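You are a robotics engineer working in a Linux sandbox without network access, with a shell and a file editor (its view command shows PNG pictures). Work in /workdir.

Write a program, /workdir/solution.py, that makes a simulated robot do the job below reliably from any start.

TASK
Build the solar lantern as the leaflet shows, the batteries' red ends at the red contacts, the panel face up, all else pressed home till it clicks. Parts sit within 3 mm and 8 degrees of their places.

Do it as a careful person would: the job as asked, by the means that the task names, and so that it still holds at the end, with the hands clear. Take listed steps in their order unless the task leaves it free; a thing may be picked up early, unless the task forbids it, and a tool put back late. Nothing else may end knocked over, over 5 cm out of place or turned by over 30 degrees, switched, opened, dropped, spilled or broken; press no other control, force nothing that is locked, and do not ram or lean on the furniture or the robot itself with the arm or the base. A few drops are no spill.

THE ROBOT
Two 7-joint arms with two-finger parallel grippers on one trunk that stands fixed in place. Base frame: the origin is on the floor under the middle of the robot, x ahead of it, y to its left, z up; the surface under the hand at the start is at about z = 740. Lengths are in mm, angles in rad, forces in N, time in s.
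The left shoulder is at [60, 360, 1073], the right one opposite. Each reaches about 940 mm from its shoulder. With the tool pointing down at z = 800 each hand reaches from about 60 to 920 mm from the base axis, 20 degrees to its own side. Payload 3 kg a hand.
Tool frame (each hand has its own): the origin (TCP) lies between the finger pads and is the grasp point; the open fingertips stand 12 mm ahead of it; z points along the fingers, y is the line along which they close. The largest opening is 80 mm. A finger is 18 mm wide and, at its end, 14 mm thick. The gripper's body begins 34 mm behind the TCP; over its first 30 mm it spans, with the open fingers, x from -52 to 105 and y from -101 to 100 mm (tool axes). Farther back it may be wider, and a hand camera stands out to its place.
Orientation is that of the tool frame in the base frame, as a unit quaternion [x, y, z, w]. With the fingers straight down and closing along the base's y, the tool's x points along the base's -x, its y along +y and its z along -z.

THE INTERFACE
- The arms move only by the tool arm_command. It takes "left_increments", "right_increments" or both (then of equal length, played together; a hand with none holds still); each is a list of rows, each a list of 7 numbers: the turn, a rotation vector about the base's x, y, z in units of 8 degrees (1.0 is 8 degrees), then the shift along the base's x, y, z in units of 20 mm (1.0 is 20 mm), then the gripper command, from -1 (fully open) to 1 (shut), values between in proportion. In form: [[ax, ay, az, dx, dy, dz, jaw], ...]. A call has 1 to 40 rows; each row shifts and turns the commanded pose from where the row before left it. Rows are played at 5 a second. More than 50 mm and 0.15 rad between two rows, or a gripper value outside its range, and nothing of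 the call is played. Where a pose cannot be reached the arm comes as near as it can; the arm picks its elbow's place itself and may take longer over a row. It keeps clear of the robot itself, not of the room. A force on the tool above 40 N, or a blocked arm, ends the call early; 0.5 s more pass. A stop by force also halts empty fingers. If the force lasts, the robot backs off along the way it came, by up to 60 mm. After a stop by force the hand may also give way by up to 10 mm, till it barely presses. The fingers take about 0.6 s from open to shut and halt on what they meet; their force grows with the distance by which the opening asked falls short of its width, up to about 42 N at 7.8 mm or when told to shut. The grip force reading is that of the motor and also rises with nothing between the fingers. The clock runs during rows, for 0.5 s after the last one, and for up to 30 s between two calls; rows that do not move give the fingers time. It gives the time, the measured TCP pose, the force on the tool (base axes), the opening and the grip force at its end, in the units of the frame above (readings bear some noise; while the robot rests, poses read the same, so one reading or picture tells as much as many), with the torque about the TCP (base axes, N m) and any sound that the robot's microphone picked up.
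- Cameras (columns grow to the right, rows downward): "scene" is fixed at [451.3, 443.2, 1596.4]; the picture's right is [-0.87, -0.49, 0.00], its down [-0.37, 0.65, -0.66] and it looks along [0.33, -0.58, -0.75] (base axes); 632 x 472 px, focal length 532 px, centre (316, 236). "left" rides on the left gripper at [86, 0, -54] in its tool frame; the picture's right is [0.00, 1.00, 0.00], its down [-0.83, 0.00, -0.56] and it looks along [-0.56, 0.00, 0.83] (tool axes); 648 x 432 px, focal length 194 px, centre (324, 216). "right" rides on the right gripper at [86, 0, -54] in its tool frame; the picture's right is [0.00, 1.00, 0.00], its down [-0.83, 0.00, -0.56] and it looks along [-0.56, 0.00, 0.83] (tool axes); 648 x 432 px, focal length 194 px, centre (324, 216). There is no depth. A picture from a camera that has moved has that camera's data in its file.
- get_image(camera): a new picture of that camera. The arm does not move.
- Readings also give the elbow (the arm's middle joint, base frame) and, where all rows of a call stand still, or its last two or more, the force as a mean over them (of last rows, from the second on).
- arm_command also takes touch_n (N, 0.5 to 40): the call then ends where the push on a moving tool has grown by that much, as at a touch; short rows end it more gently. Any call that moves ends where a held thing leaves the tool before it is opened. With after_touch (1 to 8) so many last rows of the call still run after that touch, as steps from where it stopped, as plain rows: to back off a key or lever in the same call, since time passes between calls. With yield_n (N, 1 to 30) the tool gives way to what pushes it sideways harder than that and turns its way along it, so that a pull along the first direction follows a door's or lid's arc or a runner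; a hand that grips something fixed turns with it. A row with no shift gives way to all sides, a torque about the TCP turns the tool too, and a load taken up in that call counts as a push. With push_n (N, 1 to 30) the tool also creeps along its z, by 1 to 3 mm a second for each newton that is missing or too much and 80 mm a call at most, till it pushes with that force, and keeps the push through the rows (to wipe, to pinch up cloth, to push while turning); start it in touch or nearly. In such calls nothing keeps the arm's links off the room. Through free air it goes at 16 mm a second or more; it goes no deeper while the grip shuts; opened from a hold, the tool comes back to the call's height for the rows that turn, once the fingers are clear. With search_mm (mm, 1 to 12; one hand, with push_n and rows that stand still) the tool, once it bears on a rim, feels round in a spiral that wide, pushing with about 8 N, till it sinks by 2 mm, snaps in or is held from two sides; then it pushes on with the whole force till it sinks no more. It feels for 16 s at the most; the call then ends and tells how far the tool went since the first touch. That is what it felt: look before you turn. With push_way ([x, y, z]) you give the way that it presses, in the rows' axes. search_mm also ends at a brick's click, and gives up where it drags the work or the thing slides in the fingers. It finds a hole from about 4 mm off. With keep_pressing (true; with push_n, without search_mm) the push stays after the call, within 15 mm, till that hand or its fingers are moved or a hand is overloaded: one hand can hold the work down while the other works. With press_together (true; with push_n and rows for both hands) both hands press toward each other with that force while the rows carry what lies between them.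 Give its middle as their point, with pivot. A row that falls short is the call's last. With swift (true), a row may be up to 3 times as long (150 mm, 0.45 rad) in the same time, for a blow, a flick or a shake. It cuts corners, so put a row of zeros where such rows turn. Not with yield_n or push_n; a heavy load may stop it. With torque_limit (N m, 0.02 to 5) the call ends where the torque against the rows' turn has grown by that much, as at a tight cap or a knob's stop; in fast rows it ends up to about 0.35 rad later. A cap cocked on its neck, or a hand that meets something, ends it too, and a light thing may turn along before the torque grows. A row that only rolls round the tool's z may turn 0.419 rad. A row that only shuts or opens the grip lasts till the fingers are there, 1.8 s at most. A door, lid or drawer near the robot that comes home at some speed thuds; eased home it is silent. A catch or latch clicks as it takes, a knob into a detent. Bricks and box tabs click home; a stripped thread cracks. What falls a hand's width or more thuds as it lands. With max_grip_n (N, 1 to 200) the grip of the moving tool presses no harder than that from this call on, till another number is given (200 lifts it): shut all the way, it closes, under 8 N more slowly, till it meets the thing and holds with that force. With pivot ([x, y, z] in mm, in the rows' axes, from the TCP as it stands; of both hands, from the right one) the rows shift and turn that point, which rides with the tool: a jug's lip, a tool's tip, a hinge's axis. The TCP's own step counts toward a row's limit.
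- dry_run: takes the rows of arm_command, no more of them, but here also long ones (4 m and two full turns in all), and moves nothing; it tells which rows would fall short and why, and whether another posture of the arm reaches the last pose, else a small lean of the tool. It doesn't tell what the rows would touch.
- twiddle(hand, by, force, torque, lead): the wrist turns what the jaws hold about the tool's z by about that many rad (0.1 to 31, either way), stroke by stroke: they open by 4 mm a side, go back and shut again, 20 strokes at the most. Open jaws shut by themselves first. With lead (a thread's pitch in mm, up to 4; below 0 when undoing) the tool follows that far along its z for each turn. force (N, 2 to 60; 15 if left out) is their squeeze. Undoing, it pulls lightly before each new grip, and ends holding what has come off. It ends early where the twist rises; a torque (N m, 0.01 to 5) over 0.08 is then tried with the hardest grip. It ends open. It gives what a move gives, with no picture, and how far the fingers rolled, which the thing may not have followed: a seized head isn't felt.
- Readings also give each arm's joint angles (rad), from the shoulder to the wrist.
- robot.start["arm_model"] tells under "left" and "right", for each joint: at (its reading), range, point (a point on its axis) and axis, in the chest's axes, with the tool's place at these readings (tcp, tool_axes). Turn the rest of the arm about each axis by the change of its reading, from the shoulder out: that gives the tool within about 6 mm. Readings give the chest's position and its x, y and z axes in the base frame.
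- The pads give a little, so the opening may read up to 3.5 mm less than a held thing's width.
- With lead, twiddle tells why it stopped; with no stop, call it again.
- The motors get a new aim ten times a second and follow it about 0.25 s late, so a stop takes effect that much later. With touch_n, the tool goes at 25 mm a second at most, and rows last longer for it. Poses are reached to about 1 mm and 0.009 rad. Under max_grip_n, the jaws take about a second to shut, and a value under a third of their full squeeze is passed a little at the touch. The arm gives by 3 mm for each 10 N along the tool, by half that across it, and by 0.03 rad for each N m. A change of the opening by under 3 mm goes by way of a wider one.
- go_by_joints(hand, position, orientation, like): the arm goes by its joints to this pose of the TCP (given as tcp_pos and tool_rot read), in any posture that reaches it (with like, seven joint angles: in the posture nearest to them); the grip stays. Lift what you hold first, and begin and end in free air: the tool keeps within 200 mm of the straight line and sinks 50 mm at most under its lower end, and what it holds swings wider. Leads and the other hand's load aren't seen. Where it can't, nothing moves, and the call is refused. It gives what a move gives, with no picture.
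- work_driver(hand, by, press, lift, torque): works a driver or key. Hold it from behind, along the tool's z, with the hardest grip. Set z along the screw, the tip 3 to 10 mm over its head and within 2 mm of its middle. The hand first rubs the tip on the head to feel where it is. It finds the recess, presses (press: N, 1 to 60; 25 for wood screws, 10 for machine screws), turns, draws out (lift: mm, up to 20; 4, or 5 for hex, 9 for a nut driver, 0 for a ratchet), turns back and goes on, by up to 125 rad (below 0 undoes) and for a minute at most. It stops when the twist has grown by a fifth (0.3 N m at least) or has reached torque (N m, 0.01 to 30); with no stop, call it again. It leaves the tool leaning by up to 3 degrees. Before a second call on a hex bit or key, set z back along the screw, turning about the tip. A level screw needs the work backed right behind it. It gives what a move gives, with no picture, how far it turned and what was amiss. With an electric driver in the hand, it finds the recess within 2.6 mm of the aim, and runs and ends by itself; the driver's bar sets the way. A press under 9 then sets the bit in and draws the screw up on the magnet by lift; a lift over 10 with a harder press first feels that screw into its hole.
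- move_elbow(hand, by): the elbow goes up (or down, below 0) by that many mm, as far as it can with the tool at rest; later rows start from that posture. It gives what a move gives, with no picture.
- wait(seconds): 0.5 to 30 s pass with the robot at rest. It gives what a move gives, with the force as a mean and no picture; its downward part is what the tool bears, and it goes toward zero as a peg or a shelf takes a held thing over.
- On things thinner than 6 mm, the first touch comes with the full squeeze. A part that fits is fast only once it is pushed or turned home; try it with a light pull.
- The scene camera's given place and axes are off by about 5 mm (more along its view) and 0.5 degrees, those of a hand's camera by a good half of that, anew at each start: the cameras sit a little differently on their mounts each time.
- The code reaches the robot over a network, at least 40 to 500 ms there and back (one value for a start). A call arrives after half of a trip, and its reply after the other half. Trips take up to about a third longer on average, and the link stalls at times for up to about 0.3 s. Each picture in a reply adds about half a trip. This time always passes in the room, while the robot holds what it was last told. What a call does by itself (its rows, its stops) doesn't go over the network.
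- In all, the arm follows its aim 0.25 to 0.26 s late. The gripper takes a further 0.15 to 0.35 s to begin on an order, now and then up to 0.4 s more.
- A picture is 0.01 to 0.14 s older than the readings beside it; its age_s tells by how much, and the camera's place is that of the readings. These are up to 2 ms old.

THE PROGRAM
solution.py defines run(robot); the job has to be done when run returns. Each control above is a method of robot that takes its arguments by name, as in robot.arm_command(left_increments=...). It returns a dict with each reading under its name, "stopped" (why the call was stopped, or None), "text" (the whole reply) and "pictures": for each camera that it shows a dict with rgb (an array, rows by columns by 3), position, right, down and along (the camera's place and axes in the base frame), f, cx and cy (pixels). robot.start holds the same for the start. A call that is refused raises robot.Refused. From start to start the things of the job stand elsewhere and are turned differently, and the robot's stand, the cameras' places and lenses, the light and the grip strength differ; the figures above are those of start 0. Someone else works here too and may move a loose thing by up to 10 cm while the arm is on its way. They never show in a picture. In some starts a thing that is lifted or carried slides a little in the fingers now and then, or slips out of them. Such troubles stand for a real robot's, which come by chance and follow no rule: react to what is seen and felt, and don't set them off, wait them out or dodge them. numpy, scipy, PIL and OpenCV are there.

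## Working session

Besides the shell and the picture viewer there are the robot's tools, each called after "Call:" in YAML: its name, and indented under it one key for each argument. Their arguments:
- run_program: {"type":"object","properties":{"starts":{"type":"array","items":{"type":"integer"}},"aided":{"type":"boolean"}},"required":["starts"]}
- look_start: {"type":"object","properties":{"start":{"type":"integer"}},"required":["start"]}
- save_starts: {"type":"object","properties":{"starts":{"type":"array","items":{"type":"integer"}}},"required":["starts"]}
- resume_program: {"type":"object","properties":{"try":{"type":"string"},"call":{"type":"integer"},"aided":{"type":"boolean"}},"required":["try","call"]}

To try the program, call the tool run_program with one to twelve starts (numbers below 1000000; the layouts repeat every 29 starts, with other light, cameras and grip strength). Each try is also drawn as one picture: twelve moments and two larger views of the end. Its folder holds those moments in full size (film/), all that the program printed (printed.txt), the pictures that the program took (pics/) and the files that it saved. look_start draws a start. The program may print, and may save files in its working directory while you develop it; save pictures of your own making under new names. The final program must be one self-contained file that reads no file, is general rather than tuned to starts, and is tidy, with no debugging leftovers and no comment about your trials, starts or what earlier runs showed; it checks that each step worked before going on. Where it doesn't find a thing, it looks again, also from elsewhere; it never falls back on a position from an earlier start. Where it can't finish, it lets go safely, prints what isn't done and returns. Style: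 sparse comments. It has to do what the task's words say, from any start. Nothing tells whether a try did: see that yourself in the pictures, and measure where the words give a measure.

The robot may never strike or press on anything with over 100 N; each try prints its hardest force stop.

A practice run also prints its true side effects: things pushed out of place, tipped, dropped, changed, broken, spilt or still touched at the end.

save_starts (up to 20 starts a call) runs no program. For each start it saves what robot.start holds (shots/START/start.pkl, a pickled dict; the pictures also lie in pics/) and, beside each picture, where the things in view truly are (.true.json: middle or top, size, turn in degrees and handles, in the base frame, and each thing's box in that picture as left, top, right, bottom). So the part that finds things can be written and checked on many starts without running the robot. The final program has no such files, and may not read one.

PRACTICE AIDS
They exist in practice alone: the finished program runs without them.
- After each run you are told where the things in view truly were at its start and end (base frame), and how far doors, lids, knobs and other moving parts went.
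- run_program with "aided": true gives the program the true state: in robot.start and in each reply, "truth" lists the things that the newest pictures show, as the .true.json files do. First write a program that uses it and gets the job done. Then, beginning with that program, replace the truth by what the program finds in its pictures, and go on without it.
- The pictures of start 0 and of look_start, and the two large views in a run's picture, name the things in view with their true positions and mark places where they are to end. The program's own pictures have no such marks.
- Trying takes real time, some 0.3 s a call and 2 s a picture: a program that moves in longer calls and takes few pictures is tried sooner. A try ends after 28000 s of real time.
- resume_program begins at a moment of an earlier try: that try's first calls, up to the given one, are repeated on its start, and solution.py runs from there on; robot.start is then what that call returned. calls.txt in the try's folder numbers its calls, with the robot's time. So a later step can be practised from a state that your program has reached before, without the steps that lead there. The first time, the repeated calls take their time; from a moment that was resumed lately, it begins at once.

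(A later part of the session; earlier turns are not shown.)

```bash
cd /workdir; cat src/d_arm.py; cat dev/mc.py dev/x_drop.py dev/debug.py
```

```text
# ---------------------------------------------------------------- the arms

SHOULDER = {'left': np.array([60.0, 360, 1073]), 'right': np.array([60.0, -360, 1073])}
MID_TWIST = {'left': -45, 'right': 45}
PARK = {'left': (430, 420, 1010), 'right': (430, -480, 1010)}


def tool(p, yaw=0, lean=0):
    return pose(p, yaw * UP) @ pose(turn=(0, -lean, 0)) @ DOWN


def tilt(T):
    return np.degrees(np.arccos(np.clip(-T[..., 2, 2], -1, 1)))


def heading(T):
    return np.degrees(np.arctan2(-T[..., 1, 0] - T[..., 0, 1], T[..., 1, 1] - T[..., 0, 0]))


def twist(hand, T):
    """The way from the shoulder to the tool, and the wrist's turn from the middle of its range."""
    out = T[..., :3, 3] - SHOULDER[hand]
    middle = np.degrees(np.arctan2(out[..., 1], out[..., 0])) + MID_TWIST[hand]
    return middle, wrap(heading(T) - middle)


def stretch(hand, T):
    """The distance from the shoulder to the wrist."""
    z = T[..., :3, 2]
    v = T[..., :3, 3] - 207 * z - SHOULDER[hand]
    along = (v * z).sum(-1)
    return np.hypot(along, np.linalg.norm(v - along[..., None] * z, axis=-1) - 88)


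def strain(hand, T):
    """A cost of holding the tool so; inf where the arm cannot."""
    lean, reach, turn = tilt(T), stretch(hand, T), np.abs(twist(hand, T)[1])
    outward = (T[..., :2, 2] * unit((T[..., :3, 3] - SHOULDER[hand])[..., :2])).sum(-1) > 0.25
    cost = (lean / 20) ** 2 + lean / 30 + 3 * ramp(reach, 665, 712) ** 2 + 2 * ramp(turn, 100, 150) ** 2
    cost = cost + 3 * ramp(-reach, -380, -300) ** 2
    return np.where((lean < np.where(outward, 92, 56)) & (reach > 300) & (reach < 712) & (turn < 150), cost, np.inf)


def forearm(T, elbow):
    """Roughly the room that an arm takes between its wrist and its elbow."""
    wrist = apply(T, (0, 0, -207))
    return join(box(PALE, 55, 55, 55).moved(pose(wrist + k * (elbow - wrist))) for k in (0, 0.2, 0.4, 0.6))


def between(hand, A, B, step, ease=False):
    """Poses from A to B along a line, with the wrist going the way round that it can."""
    a, b = sum(twist(hand, A)), sum(twist(hand, B))
    if abs(wrap(b - a)) < 20:
        b = a + wrap(b - a)
    start = spin(-a) @ A
    swing = turn_between(start, spin(-b) @ B)
    size = max(distance(A, B) / step, (abs(b - a) + np.linalg.norm(swing)) / 7.4)
    s = np.linspace(0, 1, int(np.ceil(size * (1.55 if ease else 1) + 1e-6)) + 1)[1:]
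    poses = []
    for k in (s * s * (3 - 2 * s) if ease else s):
        poses.append(spin(a + k * (b - a)) @ pose(turn=k * swing) @ start)
        poses[-1][:3, 3] = A[:3, 3] + k * (B[:3, 3] - A[:3, 3])
    return poses


class Link:
    """The robot, its newest readings, and how often a joint was heard to snap shut or pop open."""

    def __init__(self, robot):
        self.robot, self.state, self.snaps, self.pops = robot, dict(robot.start), 0, 0

    def call(self, control, **arguments):
        try:
            reply = getattr(self.robot, control)(**arguments)
        except self.robot.Refused as refusal:
            raise Trouble(f'{control} was refused: {refusal}') from refusal
        heard = str(reply.get('heard'))
        self.snaps += heard.count('snap') + heard.count('click')
        self.pops += heard.count('pop')
        if control != 'dry_run':
            self.state.update(reply)
        return reply


class Arm:
    def __init__(self, link, hand):
        self.link, self.hand, self.state = link, hand, link.state
        self.camera, self.aim, self.doubt = Camera(), self.T, 1.0
        self.opening = min(80.0, self.width)
        self.held = self.grasp = self.bite = None
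        self.posture = self.state[hand + '_joint angles']

    @property
    def T(self):
        T = pose(self.state[self.hand + '_tcp_pos'])
        T[:3, :3] = Rotation.from_quat(self.state[self.hand + '_tool_rot']).as_matrix()
        return T

    @property
    def width(self):
        return self.state[self.hand + '_grip_width']

    def solids(self):
        return gripper(self.width).moved(self.T)

    def rows(self, poses):
        steps = [np.r_[turn_between(A, B) / 8, (B - A)[:3, 3] / 20, 1 - self.opening / 40]
                 for A, B in zip([self.aim] + poses, poses)]
        return {self.hand + '_increments': np.array(steps).tolist()}

    def play(self, poses, **options):
        """Goes through the poses; returns why it stopped early, if it did."""
        for i in range(0, len(poses), 40):
            reply = self.link.call('arm_command', **self.rows(poses[i:i + 40]), **options)
            self.aim = poses[i:i + 40][-1]
            if reply['stopped'] or 'push_n' in options:
                self.aim, self.doubt = self.T, 3.0
            if self.held:
                self.held.put(self.T @ inv(self.grasp))
            if reply['stopped']:
                return reply['stopped']
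        return None

    def route(self, goals, step, ease=True):
        return [T for A, B in zip([self.aim] + goals, goals) for T in between(self.hand, A, B, step, ease)]

    def reaches(self, goals):
        poses = self.route(goals, 90, ease=False)
        poses = poses[::-int(np.ceil(len(poses) / 40))][::-1]
        return 'fall short' not in self.link.call('dry_run', **self.rows(poses))['text']

    def move(self, *goals, step=42):
        """Moves through free air and comes to rest."""
        stopped = self.play(self.route(list(goals), step))
        self.check_grip()
        if stopped:
            raise Trouble(f'the {self.hand} arm was stopped: {stopped}')
        if distance(self.T, self.aim) > 2.5:
            self.play([self.aim] * 2)
            self.doubt += 3.0 * (distance(self.T, self.aim) > 2.5)
        # The arm comes to rest a little beside its aim, at random; the aim is known from the mean.
        gain = self.doubt / (self.doubt + 0.3)
        self.aim, self.doubt = shifted(self.aim, gain * (self.T - self.aim)[:3, 3]), self.doubt * (1 - gain) + 0.01
        if distance(self.T, goals[-1]) > 25:
            raise Trouble(f'the {self.hand} arm fell short')

    def folded(self):
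        """Whether the elbow or the forearm has swung far round."""
        return np.abs(np.subtract(self.state[self.hand + '_joint angles'], self.posture)[[2, 4]]).max() > 1.2

    def unfold(self, T):
        """Goes by the joints to a pose in free air, in the posture of the start."""
        self.link.call('go_by_joints', hand=self.hand, position=T[:3, 3].tolist(),
                       orientation=Rotation.from_matrix(T[:3, :3]).as_quat().tolist(), like=list(self.posture))
        self.aim, self.doubt = self.T, 3.0

    def feel(self, length, force, step, way=-UP):
        """Goes along the way by length, or till it touches; returns whether it did."""
        return bool(self.play(self.route([shifted(self.aim, length * way)], step, ease=False), touch_n=force))

    def coax(self, most, way=-UP):
        """Touches ever harder till a joint snaps: a steady push would pop the joints below it."""
        snaps = self.link.snaps
        for force in (2, 2, 2.5, 2.5, 3, 3, 3, 3.5, 3.5, 4, 4, 4.5, 5, 6, 7, 8):
            if force > most or self.link.snaps > snaps or not self.feel(8, force, 0.5, way):
                break

    def push(self, force, rows):
        self.play([self.aim] * rows, push_n=force, yield_n=2, push_way=[0, 0, -1])

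    def jaws(self, opening, **options):
        self.opening = opening
        return self.play([self.aim], **options)

    def lost(self):
        return self.width < max(2, self.bite - 5)

    def check_grip(self):
        if self.held and self.lost():
            raise Trouble(f'the {self.held.kind.name} slipped out')
"""offline: can the planner get a fallen part home? usage: mc.py kind n [seed]"""
exec(open('/workdir/dev/lib.py').read())
import copy
RUNS=['028_start1','028_start2','028_start7','028_start13','028_start14','028_start15','027_start11','027_start12']
def states(kind):
    out=[]
    for run in RUNS:
        for s in shots(run):
            if 'carry' in s['tag'] and any(h and n==kind.name for n,T,c,h in s['things']): out.append(s)
    return out
def attitude(kind,rng):
    if kind is POST: return ON_SIDE
    if kind is BATTERY: return np.eye(4)
    opts={LAMP:[0,120,90],SHADE:[0,90,180]}.get(kind,[0,0,180])
    return pose(turn=(0,rng.choice(opts),0))
import os; exec(os.environ.get("X",""))
kind=globals()[sys.argv[1]]; rng=np.random.default_rng(int(sys.argv[3]) if len(sys.argv)>3 else 0); SS=states(kind); wins=0; stuck=[]
for n in range(int(sys.argv[2])):
    s=SS[rng.integers(len(SS))]; p=rebuild(s); job=mkjob(p); part=p.held
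    if kind is POST:
        job.steps=sorted([st for st in job.steps if st[0] is POST],key=lambda st:-(job.foot.T@st[1])[0,3])
        for t in [t for t in job.loose() if t.kind is POST and t is not part]: job.book(t,job.steps[0],job.foot.T@job.steps[0][1])
    src={POST:HOLDER,BATTERY:REST,PANEL:REST}.get(kind); src=[t for t in p.things if t.kind is src][0].T[:3,3] if src else np.array({LAMP:(810,50,0),SHADE:(820,170,0),ROOF:(660,-260,0),FRAME:(680,-390,0)}[kind])
    others=job.others(part)
    while 1:
        T=spin(rng.uniform(0,360))@attitude(kind,rng); k=rng.uniform(0,1); c=k*src+(1-k)*job.foot.T[:3,3]+rng.normal(0,55,3)
        T=shifted(T,c-part.solids(T).T[:,:3,3].mean(0)); T=raised(T,TABLE-part.solids(T).lowest()); part.T=T
        if part.solids().gap(others)>0 and 560<c[0]<915: break
    if kind in (POST,BATTERY) and rng.random()<.5:
        d=np.cross(UP,T[:3,2 if kind is POST else 0])*rng.choice([-1,1])
        for _ in range(int(rng.uniform(0,120))):
            if part.solids(shifted(part.T,d)).gap(others)<0 or not 560<part.middle()[0]<915: break
            part.T=shifted(part.T,d)
    log=f'{n} {(part.middle()-job.foot.T[:3,3])[:2].round()} x{part.middle()[0]:.0f} tilt {tilt(part.T@DOWN):.0f} gap {part.solids().gap(others,99):.0f}:'; t0=time.time(); ok=False
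    for it in range(7):
        pl=job.choose([part],job.steps[0][1])
        if pl and pl.seat is not None: log+=f' DIRECT({tilt(pl.origin@pl.grasp):.0f}>{tilt(pl.goal@pl.grasp):.0f})'; ok=True; break
        if pl:
            th=pl.part; t=tilt(pl.goal@DOWN); log+=f' relay({th.kind.name[:4]},{t:.0f})'; th.T=pl.goal
            if th.kind is not POST and t>5:
                T=spin(heading(pl.goal@DOWN))@(np.eye(4) if t<{SHADE:35,LAMP:55}.get(th.kind,80) else ON_SIDE if th.kind is SHADE else pose(turn=(0,120 if th.kind is LAMP else 180*(t>88),0)))
                T=shifted(T,th.middle()-th.solids(T).T[:,:3,3].mean(0)); th.T=raised(T,TABLE-th.solids(T).lowest())
            continue
        r=next(rakings(job.arms,part,job.others(part)),None)
        if not r:
            log+=f' STUCK pulls {len(pulls(part,job.others(part)))}'; stuck.append((n,job,part)); break
        log+=f' rake{r[2][:2].round()}'; part.T=shifted(part.T,r[2])
    wins+=ok
    print(log,f'{time.time()-t0:.0f}s',flush=True)
print(kind.name,wins,'of',sys.argv[2])

ims=[]
for n,job,part in stuck[:12]:
    im=np.full((400,400,3),230,np.uint8); c=job.foot.T[:2,3]+(60,-50)
    S=job.others(); order=np.argsort(S.T[:,2,3])
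    for i in order:
        q=S[[i]].corners()[:,:2]-c; uv=np.c_[200-q[:,1]*.8,200-q[:,0]*.8].astype(np.int32)
        col={GREEN:(40,140,70),GOLD:(200,150,0),PALE:(170,170,180),DARK:(40,40,40),RED:(200,0,0),BLUE:(0,0,200)}.get(S.colour[i],(250,250,250))
        cv2.fillConvexPoly(im,cv2.convexHull(uv),col)
    q=part.solids().corners()[:,:2]-c; cv2.polylines(im,[cv2.convexHull(np.c_[200-q[:,1]*.8,200-q[:,0]*.8].astype(np.int32))],True,(255,0,255),2)
    for h in HANDS:
        q=SHOULDER[h][:2]-c; cv2.circle(im,(int(200-q[1]*.8),int(200-q[0]*.8)),int(790*.8),(0,150,255),1)
    cv2.putText(im,str(n),(5,20),0,.7,(0,0,0),2); ims.append(im)
while len(ims)%4: ims.append(0*ims[0])
from PIL import Image
if ims: Image.fromarray(np.vstack([np.hstack(ims[i:i+4]) for i in range(0,len(ims),4)])).save(f'/tmp/mc_{sys.argv[1]}.png')


import random as _rnd
_drop = {'left': None, 'rng': None}
_tk = Job.take
def _tk2(job, plan):
    _tk(job, plan)
    if _drop['left'] is None:
        _drop['rng'] = g = _rnd.Random(int(job.foot.T[0, 3]) // 4 + _SEED); _drop['left'] = list(_WHAT)
    if plan.seat is not None and plan.part.kind in _drop['left']:
        _drop['left'].remove(plan.part.kind); arm = plan.arm; goal = job.target(plan)
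        way = passage(arm, raised(goal, hover(goal, job.others(plan.part))) @ arm.grasp, job.others(plan.part) + job.partner(arm).solids().grown(10))
        poses = arm.route(way, 42); k = _drop['rng'].randint(len(poses) // 4, len(poses) - 1)
        if k > 2: arm.play(poses[:k - 2])
        arm.opening = plan.part.kind.width + 10
        arm.play(poses[max(k - 2, 0):k + 3]); _log('DEVDROP', plan.part.kind.name, k, len(poses), arm.T[:3, 3]); arm.jaws(0)
        arm.check_grip()
Job.take = _tk2


# ======== practice-only wrapper
import pickle, time, traceback
np.set_printoptions(suppress=True, precision=1, linewidth=220)
_NAMES = {'lantern foot': FOOT, 'lantern solar panel': PANEL, 'red-ended battery': BATTERY, 'lamp unit': LAMP, 'opal shade': SHADE, 'corner post': POST, 'lantern roof': ROOF, 'panel frame': FRAME, 'post holder': HOLDER, 'parts rest': REST}
_MID = {FOOT: 16.5, PANEL: 1.5, BATTERY: 7, LAMP: 34, SHADE: 36, POST: 59, ROOF: 13.5, FRAME: 8.5, HOLDER: 12.5, REST: 7.5}
_shots, _dbg = [], {'tag': '', 'truth': None, 'job': None, 't0': time.time()}
def _yaw(T): return np.degrees(np.arctan2(T[1, 0], T[0, 0]))
def _log(*a): print(f"[{_dbg['job'].link.state['time']:.0f}|{time.time() - _dbg['t0']:.0f}]", *a, flush=True)
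def _err(th):
    c = apply(th.T, (0, 0, _MID.get(th.kind, 0))); s = f"{th.kind.name} at {c} yaw {_yaw(th.T):.1f} tilt {np.degrees(np.arccos(min(1, th.T[2, 2]))):.1f}"
    tt = [t for t in _dbg['truth'] or [] if _NAMES.get(t['name']) is th.kind]
    if tt:
        t = min(tt, key=lambda t: np.linalg.norm(c - t['centre'])); per = th.kind.period or 1e-6
        s += f" ERR {c - t['centre']} yaw {(_yaw(th.T) - t['yaw'] + per / 2) % per - per / 2:.1f} truetilt {t['tilt']}"
    return s
def _wrap(cls, name, after=None, tag=True):
    f = getattr(cls, name) if cls else globals()[name]
    def g(*a, **k):
        old = _dbg['tag']
        if tag: _dbg['tag'] = name
        try: r = f(*a, **k)
        except Trouble as e:
            if not getattr(e, 'said', 0): _log('TROUBLE in', name, e); e.said = 1
            raise
        finally: _dbg['tag'] = old
        if after: after(r, *a, **k)
        return r
    setattr(cls, name, g) if cls else globals().__setitem__(name, g)
class _Spy:
    def __init__(s, r): s._r = r; s.n = 0
    def __getattr__(s, k):
        v = getattr(s._r, k)
        if k in ('start', 'Refused'): return v
        def g(**kw):
            rep = v(**kw); s.n += 1
            if k == 'get_image':
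                _dbg['truth'] = rep.get('truth'); _dbg['shot'] = dict(rep['pictures'][kw['camera']])
            if k == 'dry_run' and 'fall short' in rep['text']: _log('dry', rep['text'][:200])
            if k == 'arm_command':
                h = [x for x in HANDS if x + '_increments' in kw][0]; o = {a: b for a, b in kw.items() if 'incr' not in a and a != 'push_way'}
                if o or rep.get('heard') or rep['stopped']:
                    _log(f"   #{s.n} {h[0]} {o} at {rep[h + '_tcp_pos']} F {rep[h + '_wrist_force']} w {rep[h + '_grip_width']} {rep.get('heard') or ''} {(rep['stopped'] or '').replace('the force on the tool changed by as much as was asked', 'touch')[:70 if 'as much as' not in (rep['stopped'] or '') else 38]}")
            return rep
        return g
def _looked(pic, job, arm):
    s = _dbg['shot']; s.update(tag=f"{len(_shots)}_{_dbg['tag']}", cam=arm.hand, truth=_dbg['truth'], fix=arm.camera.fix.copy(), offset=arm.camera.offset.copy(), tint=arm.camera.tint,
        state={k: v for k, v in job.link.state.items() if k not in ('pictures', 'text', 'truth', 'arm_model')}, call=job.link.robot.n,
        things=[(t.kind.name, t.T.copy(), job.things.index(t.carrier) if t.carrier else None, any(a.held is t for a in job.arms)) for t in job.things])
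    s['rgb'] = cv2.imencode('.png', s['rgb'])[1]; _shots.append(s)
_wrap(Job, 'look', _looked, tag=False)
def _surveyed(r, job):
    for a in job.arms: _log('fix', a.hand, a.camera.fix[:3, 3], turn_between(np.eye(4), a.camera.fix) * 10, a.camera.offset)
    for t in job.things:
        if not t.carrier: _log('  ', _err(t))
_wrap(Job, 'survey', _surveyed)
_wrap(Job, 'choose', lambda r, job, *a: _log('NOPLAN') if r is None else _log(f"PLAN {r.part.kind.name} {r.arm.hand} last={r.seat is not None} cost {r.cost:.1f} lean {tilt(r.part.T @ r.grasp):.0f} then {tilt(r.goal @ r.grasp):.0f} tilted {tilt(r.goal @ DOWN):.0f} to {r.goal[:3, 3]} call {job.link.robot.n}"))
_wrap(Job, 'locate', lambda r, job, th, *a: th.carrier or _log(f"  pic {len(_shots) - 1} sure {_dbg.get('sure', 0):.2f}", _err(th)), tag=False)
_wrap(None, 'settle', lambda r, *a, **k: _dbg.__setitem__('sure', r), tag=False)
_wrap(None, 'hunt', lambda r, th, *a, **k: _dbg['tag'] != 'survey' and _log(f'  hunt {r:.2f}', _err(th)), tag=False)
_wrap(None, 'tumbled', lambda r, th, place, *a, **k: _log(f'  tumbled {r:.2f} pic {len(_shots) - 1} from {place}', _err(th)), tag=False)
_wrap(Job, 'retrieve', lambda r, job, th, *a: _log('  RETRIEVED', _err(th)))
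_wrap(Job, 'rake', lambda r, job, th: _log('  RAKED', r))
_wrap(Arm, 'unfold', lambda r, arm, T: _log('  UNFOLD', arm.hand, arm.state[arm.hand + '_joint angles']), tag=False)
_wrap(None, 'in_fingers', lambda r, *a, **k: _dbg.__setitem__('held', r), tag=False)
_wrap(Job, 'measure', lambda r, job, plan, *a, **k: (arm := plan.arm, _log(f"  pic {len(_shots) - 1} foot {_dbg.get('sure', 0):.2f}", _err(job.foot)[5:]), _log(f"     held {_dbg['held']:.2f} w {arm.width} slid {(inv(arm.grasp) @ _dbg['grasp'])[:3, 3]} {turn_between(np.eye(4), inv(arm.grasp) @ _dbg['grasp'])}", _err(arm.held))), tag=False)
_wrap(Job, 'take', lambda r, job, plan: _dbg.__setitem__('grasp', plan.arm.grasp), tag=False)
_wrap(Job, 'watch', lambda r, job, plan: _log('  watch', [(h.T[:3, 3], round(heading(h.T)), round(tilt(h.T))) for h in r[1:]], 'worker', round(heading(plan.arm.T))), tag=False)
_wrap(None, 'sureness', lambda r, *a, **k: _dbg.__setitem__('ness', r), tag=False)
_wrap(Job, 'confirm', lambda r, job, plan, arms: _log(f"  CONFIRM {r} clicked False sure {_dbg['ness']:.2f} misfit {plan.part.misfit(job.target(plan)):.1f}", _err(plan.part)), tag=False)
_wrap(Job, 'fill', lambda r, job: _log(f'FILLED {job.foot.load[-1].kind.name} snaps {job.link.snaps} pops {job.link.pops}'), tag=False)
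_th = Job.thumb
def _th2(job, part, force): _log('THUMB', part.kind.name, force); _th(job, part, force)
Job.thumb = _th2
for _n in _EXTRA: _wrap(Job, _n)
_run, _init = run, Job.__init__
def _init2(job, robot): _dbg['job'] = job; _init(job, robot)
Job.__init__ = _init2
def run(robot):
    try: _run(_Spy(robot))
    except Exception: traceback.print_exc(file=__import__('sys').stdout)
    finally:
        pickle.dump(_shots, open('shots.pkl', 'wb')); _log('END pictures', len(_shots), 'calls', _dbg['job'].link.robot.n); print(' ' * 3000 + '.')
```

```bash
cd /workdir; cat src/c_vision.py
```

```text
# ---------------------------------------------------------------- seeing

MOUNT = pose((86, 0, -54), (0, -34.25, 0)) @ spin(90)
LAST_ROW = 358
FLAT = (20, 20, 0.01, 0.01, 0.01, 20)
STILL = np.zeros((1, 3))


def ramp(v, lo, hi):
    return np.clip((v - lo) / (hi - lo), 0, 1)


class Camera:
    """What is learnt of a hand's camera: the error of its mount and the table's tint in it."""

    def __init__(self):
        self.fix, self.offset, self.count, self.tint = np.eye(4), np.zeros(3), 0, None


class Picture:
    def __init__(self, camera, shot, tcp, robot):
        self.camera, self.robot, self.f = camera, robot, shot['f']
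        self.centre = np.array([shot['cx'], shot['cy']]) - 0.5
        self.given = pose(shot['position'])
        axes = np.stack([shot['right'], shot['down'], shot['along']], 1)
        self.given[:3, :3] = Rotation.from_matrix(axes).as_matrix()
        camera.count += 1
        camera.offset += (tcp - (self.given @ inv(MOUNT))[:3, 3] - camera.offset) / camera.count
        self.image = cv2.GaussianBlur(shot['rgb'][:LAST_ROW, :, :3].astype(np.float32), (0, 0), 0.6)
        self.size = np.array(self.image.shape[1::-1])
        self.maps = self.colour_maps()

    @property
    def T(self):
        T = self.given @ self.camera.fix
        T[:3, 3] += self.camera.offset
        return T

    @property
    def eye(self):
        return self.T[:3, 3]

    def project(self, points):
        q = apply(inv(self.T), points)
        return q[..., :2] / np.maximum(q[..., 2:], 1) * self.f + self.centre

    def rays(self, uv):
        return np.c_[(uv - self.centre) / self.f, np.ones(len(uv))] @ self.T[:3, :3].T

    def inside(self, uv, margin=0):
        return ((uv >= margin) & (uv <= self.size - 1 - margin)).all(-1)

    def colour_maps(self):
        """How far each pixel is of each colour, judged against the table's own colour."""
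        log = np.log(self.image + 4)
        tone = np.stack([log[..., 0] - log[..., 1], log[..., 2] - log[..., 1]], -1)
        light = log.mean(2)
        x, y = np.mgrid[545:900:6, -520:320:6].reshape(2, -1)
        uv = self.project(np.c_[x, y, 0 * x + TABLE])
        u, v = np.round(uv[self.inside(uv)]).astype(int).T
        if self.camera.tint is None:
            self.camera.tint = np.median(tone[v, u], 0)
        tint, level = self.camera.tint, np.median(light)
        for _ in range(3):
            wood = np.linalg.norm(tone[v, u] - tint, axis=1) < 0.04
            if wood.sum() > 50:
                tint, level = np.median(tone[v, u][wood], 0), np.median(light[v, u][wood])
        a, b = np.moveaxis(tone - tint, 2, 0)
        maps = np.zeros((ANY + 1,) + a.shape, np.float32)
        maps[GREEN] = ramp(-a, 0.13, 0.28) * ramp(-b, -0.14, -0.04)
        maps[GOLD] = ramp(-b, 0.1, 0.3) * ramp(a, -0.2, -0.05) * ramp(-b - a, -0.1, 0.05)
        maps[RED] = ramp(a, 0.15, 0.4) * (1 - maps[GOLD])
        maps[BLUE] = ramp(b, 0.2, 0.3) * ramp(-a, 0.06, 0.12)
        plain = 1 - maps.max(0)
        maps[DARK] = plain * ramp(level - light, 0.45, 0.8)
        maps[PALE] = plain * ramp(b, 0.035, 0.075) * ramp(light - level, -1.1, -0.7)
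        maps[WOOD] = np.clip(1 - maps.sum(0), 0, 1)
        return maps

    def read(self, colours, points):
        uv = self.project(points)
        u, v = np.moveaxis(np.clip(np.round(uv), 0, self.size - 1).astype(int), -1, 0)
        return np.where(self.inside(uv), self.maps[colours, v, u], 0.4)

    def hidden(self, points, others):
        return (self.robot.grown(2) + others.grown(0.7)).cast(self.eye, points)[0] < 0.99


def likeness(solids, key, pictures, others, shifts=STILL, count=800):
    """How well the colours agree with the solids at each shift, and how much of them is in view."""
    agree, area = np.zeros((ANY + 1, len(shifts))), np.zeros(ANY + 1)
    share = 0
    for pic in pictures:
        eye = pic.eye
        uv = pic.project(solids.grown(5).corners())
        lo, hi = np.maximum(uv.min(0), -250), np.minimum(uv.max(0), pic.size + 250)
        if (hi < np.maximum(lo + 2, 0)).any() or (lo > pic.size).any():
            continue
        step = max(1.0, np.sqrt((hi - lo).prod() / count))
        uv = np.mgrid[lo[0]:hi[0]:step, lo[1]:hi[1]:step].reshape(2, -1).T
        rays = pic.rays(uv)
        outer = solids.grown(5).cast(eye, eye + rays)[0]
        uv, rays, outer = (a[np.isfinite(outer)] for a in (uv, rays, outer))
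        depth, colour = solids.cast(eye, eye + rays)
        colour[(colour == BLUE) & (unit(rays)[:, 2] > -0.35)] = ANY  # glass mirrors the room at a low angle
        skin = np.isfinite(depth)
        points = eye + rays * np.where(skin, depth, outer)[:, None]
        seen = pic.inside(uv) & ~pic.hidden(points, others)
        halo = seen & np.isinf(solids.grown(1).cast(eye, points)[0]) & ~np.isin(others.cast(eye, points)[1], (key, ANY))
        share = max(share, (seen & skin).sum() / max(skin.sum(), 1))
        use = seen & skin & (colour != ANY) | halo
        values = pic.read(np.where(skin, colour, key)[use], points[use] + shifts[:, None])
        for c in np.unique(colour[use]):
            agree[c] += values[:, colour[use] == c].sum(1) * step ** 2
            area[c] += (colour[use] == c).sum() * step ** 2
    if not area[1:].any():
        return np.zeros(len(shifts)), 0
    mean = agree / np.maximum(area, 1e-9)[:, None]
    weight = np.sqrt(area[1:])
    return weight @ mean[1:] / weight.sum() * (1 - 0.8 * mean[WOOD]), share


def outline(solids, eye, step):
    """Points and directions along the solids' edges, and along the rods' sides as the eye sees them."""
    points, ways = [], []
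    for T, half, is_rod in zip(solids.T, solids.half, solids.rod):
        if is_rod:
            a = np.linspace(0, 2 * np.pi, int(np.clip(2 * np.pi * half[0] / step, 8, 24)), endpoint=False)
            for end in (1, -1) if half[2] > 0.5 else (1,):
                points.append(apply(T, np.c_[np.cos(a), np.sin(a), 0 * a + end] * half))
                ways.append(np.c_[-np.sin(a), np.cos(a), 0 * a] @ T[:3, :3].T)
            o = (eye - T[:3, 3]) @ T[:3, :3]
            a = np.arctan2(o[1], o[0]) + np.array([1, -1]) * np.arccos(min(1, half[0] / (np.hypot(*o[:2]) + 1e-9)))
            lines = [(2, np.c_[np.cos(a), np.sin(a), 0 * a])]
        else:
            lines = [(k, np.insert(SIGNS, k, 0, axis=1)) for k in range(3)]
        for k, starts in lines:
            along = np.linspace(-1, 1, int(min(2 * half[k] / step + 0.65, 30)) + 2)[1:-1]
            q = (starts[:, None] + along[:, None] * np.eye(3)[k]).reshape(-1, 3)
            points.append(apply(T, q * half))
            ways.append(np.tile(T[:3, k], (len(q), 1)))
    return np.concatenate(points), np.concatenate(ways)


def clear_edges(solids, pic, others):
    """The edge points that the picture should show plainly, their normals in it, and on which side the open air is."""
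    eye = pic.eye
    points, ways = outline(solids, eye, 3.5 * np.linalg.norm(solids.T[0, :3, 3] - eye) / pic.f)
    uv = pic.project(points)
    keep = pic.inside(uv, 5) & (solids.grown(-0.04).cast(eye, points)[0] > 0.9995) & ~pic.hidden(points, others)
    points, ways, uv = points[keep], ways[keep], uv[keep]
    normals = unit(pic.project(points + 0.1 * ways) - uv)[:, ::-1] * (1, -1)
    depth = apply(inv(pic.T), points)[:, 2:]
    (t1, c1), (t2, c2), (_, w1), (_, w2) = (
        solids.cast(eye, eye + pic.rays(uv + s * normals) * depth) for s in (0.8, -0.8, 3.5, -3.5))
    crease = (np.abs(1 / t1 + 1 / t2 - 2) > 0.4 / pic.f) & (w1 == c1) & (w2 == c2) & (c1 != WOOD)
    keep = (c1 != c2) | crease
    return points[keep], uv[keep], normals[keep], (1.0 * np.isinf(t1) - np.isinf(t2))[keep]


def find_edges(pic, uv, normals, radius):
    """The offset along each normal to a strong edge near by, and that edge's strength."""
    s = np.arange(-radius - 1, radius + 1.01, 0.25)
    profile = 0
    for side in (-0.7, 0, 0.7):
        q = uv[:, None] + s[:, None] * normals[:, None] + side * (normals[:, None, ::-1] * (1, -1))
        profile = profile + cv2.remap(pic.image, q.astype(np.float32), None, cv2.INTER_CUBIC) / 3
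    slope, s = np.linalg.norm(profile[:, 4:] - profile[:, :-4], axis=2), s[2:-2]
    peak = np.zeros(slope.shape, bool)
    peak[:, 1:-1] = (slope[:, 1:-1] >= slope[:, 2:]) & (slope[:, 1:-1] > slope[:, :-2])
    i = np.clip((slope * peak * np.exp(-0.5 * (s / radius) ** 2)).argmax(1), 1, len(s) - 2)
    k = np.arange(len(uv))
    a, b, c = slope[k, i - 1], slope[k, i], slope[k, i + 1]
    return s[i] + 0.25 * np.clip(0.5 * (a - c) / (a - 2 * b + c - 1e-9), -1, 1), b * peak[k, i]


def fit(things, pictures, others, spread=FLAT, frame=None, camera=None, radii=(4, 2.5, 1.5, 1.5), leeway=1e-3):
    """Moves the things (and corrects the camera, if given) till their edges match the pictures.

    spread tells how far a thing may shift and turn along the frame's axes and about its origin.
    With leeway it may seem a little fatter or nearer in each picture, so that depth comes from crossing views.
    """
    n = 6 * len(things)
    prior = 1 / np.r_[np.tile(spread, len(things)), (3, 3, 3, 0.6, 0.6, 0.6) if camera else np.full(6, 1e-3),
                      leeway * np.tile((0.5, 0.03), len(pictures))] ** 2
    gone = np.zeros(len(prior))
    if camera:
        gone[n:n + 6] = np.r_[camera.fix[:3, 3], turn_between(np.eye(4), camera.fix)]
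    axes = np.eye(3) if frame is None else frame[:3, :3]
    for radius in radii:
        pivots = [t.middle() if frame is None else frame[:3, 3] for t in things]
        rows, offsets = [np.zeros((0, len(prior)))], [np.zeros(0)]
        for (k, thing), (j, pic) in itertools.product(enumerate(things), enumerate(pictures)):
            screens = join(t.solids() for t in things if t is not thing) + others
            points, uv, normals, air = clear_edges(thing.solids(), pic, screens)
            if not len(points):
                continue
            offset, strength = find_edges(pic, uv, normals, radius)
            q = apply(inv(pic.T), points)
            g = np.c_[normals, -(normals * q[:, :2]).sum(1) / q[:, 2]] * pic.f / q[:, 2:]
            way = g @ pic.T[:3, :3].T
            J = np.zeros((len(q), len(prior)))
            J[:, 6 * k:6 * k + 6] = np.c_[way @ axes, np.radians(np.cross(points - pivots[k], way) @ axes)]
            J[:, n:n + 6] = -np.c_[g, np.radians(np.cross(q, g))]
            J[:, n + 6 + 2 * j:n + 8 + 2 * j] = np.c_[air, way @ (thing.middle() - pic.eye)]
            rows.append(J[strength > 6])
            offsets.append(offset[strength > 6])
        J, offset, step = np.vstack(rows), np.concatenate(offsets), np.zeros(len(prior))
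        for scale in (radius, radius / 2, radius / 3, radius / 4, radius / 4):
            weighted = J.T / (1 + ((offset - J @ step) / scale) ** 2)
            step = np.linalg.solve(weighted @ J + np.diag(prior), weighted @ offset - prior * gone)
        gone[:n + 6] += step[:n + 6]
        for thing, pivot, x in zip(things, pivots, step[:n].reshape(-1, 6)):
            thing.put(shifted(turned(thing.T, axes @ x[3:], pivot), axes @ x[:3]))
        if camera:
            camera.fix = camera.fix @ pose(step[n:n + 3], step[n + 3:n + 6])


def edges_met(solids, pictures, others):
    """The share of the edges that the pictures show where they should be."""
    met = []
    for pic in pictures:
        _, uv, normals, _ = clear_edges(solids, pic, others)
        if len(uv):
            offset, strength = find_edges(pic, uv, normals, 1.5)
            met += list((np.abs(offset) < 0.8) & (strength > 6))
    return sum(met) / max(len(met), 12)


def square(reach, step):
    g = np.arange(-round(reach / step), round(reach / step) + 1) * step
    return np.array([(x, y, 0.0) for x in g for y in g])


def cube(reach, step):
    return np.concatenate([square(reach, step) + dz * UP for dz in np.unique(square(reach, step))])


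def best_near(thing, guesses, pictures, others, shifts, rays=800):
    """The likeness and pose of the best match among the guesses and their shifts."""
    best, solids = (0, guesses[0]), thing.solids(np.eye(4))
    for guess in guesses:
        score, share = likeness(solids.moved(guess), thing.kind.key, pictures, others, shifts, rays)
        score = score * min(1, share / 0.5) - 1e-4 * np.linalg.norm(shifts, axis=1)
        if score.max() > best[0]:
            best = (score.max(), shifted(guess, shifts[score.argmax()]))
    return best


def settle(thing, pictures, others, reach=8, spread=FLAT):
    """Fits a thing that is about where it is thought to be; returns how sure the match is."""
    yaws = (0, -4, 4, -8, 8) if thing.kind.period or thing.T[2, 2] < 0.5 else (0,)
    guesses = [turned(thing.T, yaw * UP, thing.middle()) for yaw in yaws]
    thing.put(best_near(thing, guesses, pictures, others, square(reach, reach / 5))[1])
    fit([thing], pictures, others, spread)
    score, share = likeness(thing.solids(), thing.kind.key, pictures, others)
    return score[0] * min(1, share / 0.3) * min(1, 0.4 + edges_met(thing.solids(), pictures, others))


def sureness(thing, pictures, others):
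    """How well a thing's colours and edges agree with the pictures; each that shows enough of it counts alike."""
    solids = thing.solids()
    scores, shares = zip(*(likeness(solids, thing.kind.key, [pic], others) for pic in pictures))
    scores = [(score[0] + edges_met(solids, [pic], others)) / 2 for score, pic in zip(scores, pictures)]
    return np.average(scores, weights=np.minimum(shares, 0.3) + 1e-6)


def in_fingers(part, holder, width, pictures, others):
    """Fits a held part, which may have slid or swung between the pads; returns how sure the match is."""
    axes, before, rough = holder[:3, :3], part.T, []
    pads = box(DARK, 9, width / 2, (-6, 12)).moved(holder)
    coarse, fine = (square(*size)[:, (0, 2, 1)] @ axes.T for size in ((14, 14), (7, 1.75)))
    for swing, slide in itertools.product(np.arange(-30, 31, 3 if part.kind is POST else 7.5), coarse):
        T = shifted(turned(before, swing * axes[:, 1], holder[:3, 3]), slide)
        solids = part.solids(T)
        score = sum(likeness(solids, part.kind.key, [pic], others, fine, 250)[0] for pic in pictures)
        T = shifted(T, fine[score.argmax()])
        rough.append((score.max() * (part.solids(T).gap(pads) < 1), T))
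    best = (-1, before)
    for T in [before] + [T for _, T in sorted(rough, key=lambda r: -r[0])[:5]]:
        part.put(T)
        for _ in range(1 if T is before else 2):
            fit([part], pictures, others, (1.5, 0.7, 1.5, 0.4, 2, 0.4), holder, leeway=1)
        sure = sureness(part, pictures, others) + 0.04 * (T is before)
        if sure > best[0] and (T is before or part.solids().gap(pads) < 0):
            best = (sure, part.T)
    part.put(best[1])
    return best[0]


def on_table(points):
    return (np.abs(points[..., :2] - (790, -100)) < (270, 520)).all(-1)


def seeds(colour, height, pictures, others, cell=50):
    """Places where unexplained pixels of a colour lie, each with the picture that shows most of them."""
    found = {}
    for pic in pictures:
        v, u = np.nonzero(pic.maps[colour, ::2, ::2] > 0.5)
        rays = pic.rays(2.0 * np.c_[u, v])
        rays = rays[rays[:, 2] < -0.25]
        points = pic.eye + rays * ((height - pic.eye[2]) / rays[:, 2:])
        points = points[on_table(points)]
        t, behind = others.grown(4).cast(pic.eye, points)
        points = points[(t > 0.95) & ~np.isin(behind, (colour, ANY)) & np.isinf(pic.robot.grown(3).cast(pic.eye, points)[0])]
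        cells, counts = np.unique(np.round(points[:, :2] / cell).astype(int), axis=0, return_counts=True)
        for c, count in zip(map(tuple, cells), counts):
            if count >= 3 and count > found.get(c, (0,))[0]:
                found[c] = (count, pic)
    return [(np.array(c) * cell, pic) for c, (_, pic) in found.items()]


def hunt(thing, lies, pictures, others, reach=np.inf):
    """Looks within reach of its old place for a thing that lies in one of the given ways; returns how sure the find is."""
    rough, old = [], thing.middle()
    for T in lies:
        period = thing.kind.period if T[2, 2] > 0.5 else 360
        solids = thing.solids(T)
        spot = solids.T[solids.colour == thing.kind.hint, :3, 3].mean(0)
        for place, pic in seeds(thing.kind.hint, spot[2], pictures, others):
            if np.linalg.norm(place - old[:2]) > reach + 90:
                continue
            guesses = [pose(np.r_[place, spot[2]], yaw * UP) @ shifted(T, -spot) for yaw in range(0, period or 1, 15)]
            rough.append(best_near(thing, guesses, [pic], NOTHING, square(35, 7), 300) + (pic,))
    best, tried = (0, thing.T), []
    for score, T, pic in sorted(rough, key=lambda r: -r[0]):
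        if len(tried) == 6 or score < 0.2:
            break
        if any(np.abs(T - other)[:3].max() < 0.1 for other in tried) or thing.solids(T).gap(others) < -12:
            continue
        tried.append(T)
        thing.put(T)
        settle(thing, [pic], others)
        sure = settle(thing, pictures, others, reach=4)
        if sure > best[0] and thing.solids().gap(others) > -4 and np.linalg.norm(thing.middle() - old) < reach:
            best = (sure, thing.T)
    thing.put(best[1])
    return best[0]


def strays(kind, pictures, others):
    """Places in space where the pictures agree on a part's colours, unexplained by known things; the likeliest first."""
    points = np.mgrid[520:1040:5, -600:420:5, TABLE + 2:TABLE + 160:5].reshape(3, -1).T
    votes, colours = np.zeros(len(points)), np.setdiff1d(kind.solids.colour, ANY)
    for pic in pictures:
        uv = np.mgrid[0:pic.size[0]:2, 0:pic.size[1]:2].reshape(2, -1).T
        rays, known = pic.rays(uv), others.grown(1) + pic.robot.grown(3)
        depth, colour = map(np.concatenate, zip(*(known.cast(pic.eye, pic.eye + r) for r in np.array_split(rays, 60))))
        table = (rays[:, 2] < 0) & on_table(pic.eye + rays * (TABLE - pic.eye[2]) / (rays[:, 2:] + 1e-9))
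        vote = np.full(len(uv), -0.7)
        for c in colours:
            shown = cv2.dilate(pic.maps[c], np.ones((3, 3)))[uv[:, 1], uv[:, 0]] > 0.5
            expected = np.isin(colour, (c, ANY)) | ~table & np.isinf(depth)
            expected = cv2.dilate(expected.reshape((pic.size + 1) // 2).astype(np.uint8), np.ones((3, 3))).ravel()
            vote[shown] = np.maximum(vote, (1 - expected) * (1 if c == kind.hint else 0.7))[shown]
        q, away = pic.project(points), apply(inv(pic.T), points)[:, 2]
        seen = np.nonzero(pic.inside(q, 1) & (away > 20))[0]
        pixel = (np.round(q[seen] / 2) @ ((pic.size[1] + 1) // 2, 1)).astype(int)
        votes[seen] += vote[pixel] * (away[seen] < depth[pixel] + 3)
    points, votes, places = points[votes > 1.2], votes[votes > 1.2] ** 3, []
    size = np.linalg.norm(np.ptp(kind.solids.corners(), axis=0)) / 2
    while len(points) and len(places) < 3:
        tops = points[np.argsort(-votes)[:2000:max(1, min(len(points), 2000) // 100)]]
        near = np.linalg.norm(tops[:, None] - points, axis=2) < size
        near = near[(near @ votes).argmax()]
        places.append(np.average(points[near], axis=0, weights=votes[near]))
        far = np.linalg.norm(points - places[-1], axis=1) > size + 10
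        points, votes = points[far & ~near], votes[far & ~near]
    return places


def attitudes(kind):
    """Turns all round, about 15 degrees apart, without those that look alike."""
    rolls = range(0, 90, 15) if kind.period in (90, 180) else [0]
    for lean in range(0, 91 if kind is POST else 181, 15):
        for yaw in np.linspace(0, 360, max(1, round(24 * np.sin(np.radians(lean)))), endpoint=False):
            T = spin(yaw) @ pose(turn=(0, lean, 0))
            yield from [T @ inv(ON_SIDE)] if kind is BATTERY else (T @ spin(roll) for roll in rolls)


def tumbled(part, place, guesses, pictures, others):
    """Finds how a part lies about a place, in any attitude or as guessed; returns how sure the find is."""
    def room(T):
        gap = min(part.solids(T).gap(others, 10), part.solids(T).lowest() - TABLE)
        nested = T[2, 2] > 0.9 and any(distance(T, guess) < 20 for guess in guesses)
        return max(gap, 0) if nested else gap

    middle = inv(pose(apply(inv(part.T), part.middle())))
    turns = [np.zeros(3), *np.eye(3), *-np.eye(3)]
    poses = [pose(place) @ T @ middle for T in attitudes(part.kind)]
    ranked = [best_near(part, [T], pictures, others, cube(18, 6), 120) for T in poses]
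    for count, size in ((40, 9), (20, 6), (12, 4), (8, 2)):
        ranked.sort(key=lambda r: 0.4 * ramp(-room(r[1]), size / 2, size / 2 + 12) - r[0])
        ranked = [best_near(part, [turned(T, size * turn, (T @ inv(middle))[:3, 3]) for turn in turns], pictures, others,
                            cube(size, size / 2), 300) for _, T in ranked[:count]]
    best = (0, part.T)
    for T in guesses + [T for _, T in ranked]:
        part.put(T)
        for _ in range(2):
            fit([part], pictures, others, (3, 3, 3, 4, 4, 4), leeway=0.5)
        sure = sureness(part, pictures, others) - 0.3 * ramp(room(part.T), 2, 8) - 0.6 * ramp(-room(part.T), 2, 8)
        if sure > best[0]:
            best = (sure, part.T)
    part.put(best[1])
    return best[0]


def read_lines(panel, pictures):
    """Turns the panel's pose by a quarter if the bright lines on its face run the other way."""
    grid, contrast = square(17, 0.5) + 3 * UP, np.zeros(2)
    for pic in pictures:
        face = cv2.remap(pic.image.mean(2), pic.project(apply(panel.T, grid)).astype(np.float32).reshape(69, 69, 2),
                         None, cv2.INTER_LINEAR)
        contrast += [np.median(np.abs(np.diff(np.median(face, axis)))) for axis in (0, 1)]
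    if contrast[0] > contrast[1]:
        panel.put(panel.T @ spin(90))


def find_leaflet(pictures, others):
    """The leaflet stands at the back and faces the robot; its lower part shows against the table."""
    lower = LEAFLET.solids.T[0] @ pose((0, 0, -90))
    lower = Thing(Kind('', box(PALE, 210, 2, 62).moved(lower), PALE, 360), np.eye(4))
    guesses = [pose((x, y, TABLE), (0, 0, yaw)) for x in (870, 970) for y in (-110, 0, 110) for yaw in range(-126, -53, 6)]
    lower.put(best_near(lower, guesses, pictures, others, square(56, 8))[1])
    return settle(lower, pictures, others, reach=12), Thing(LEAFLET, lower.T)
```

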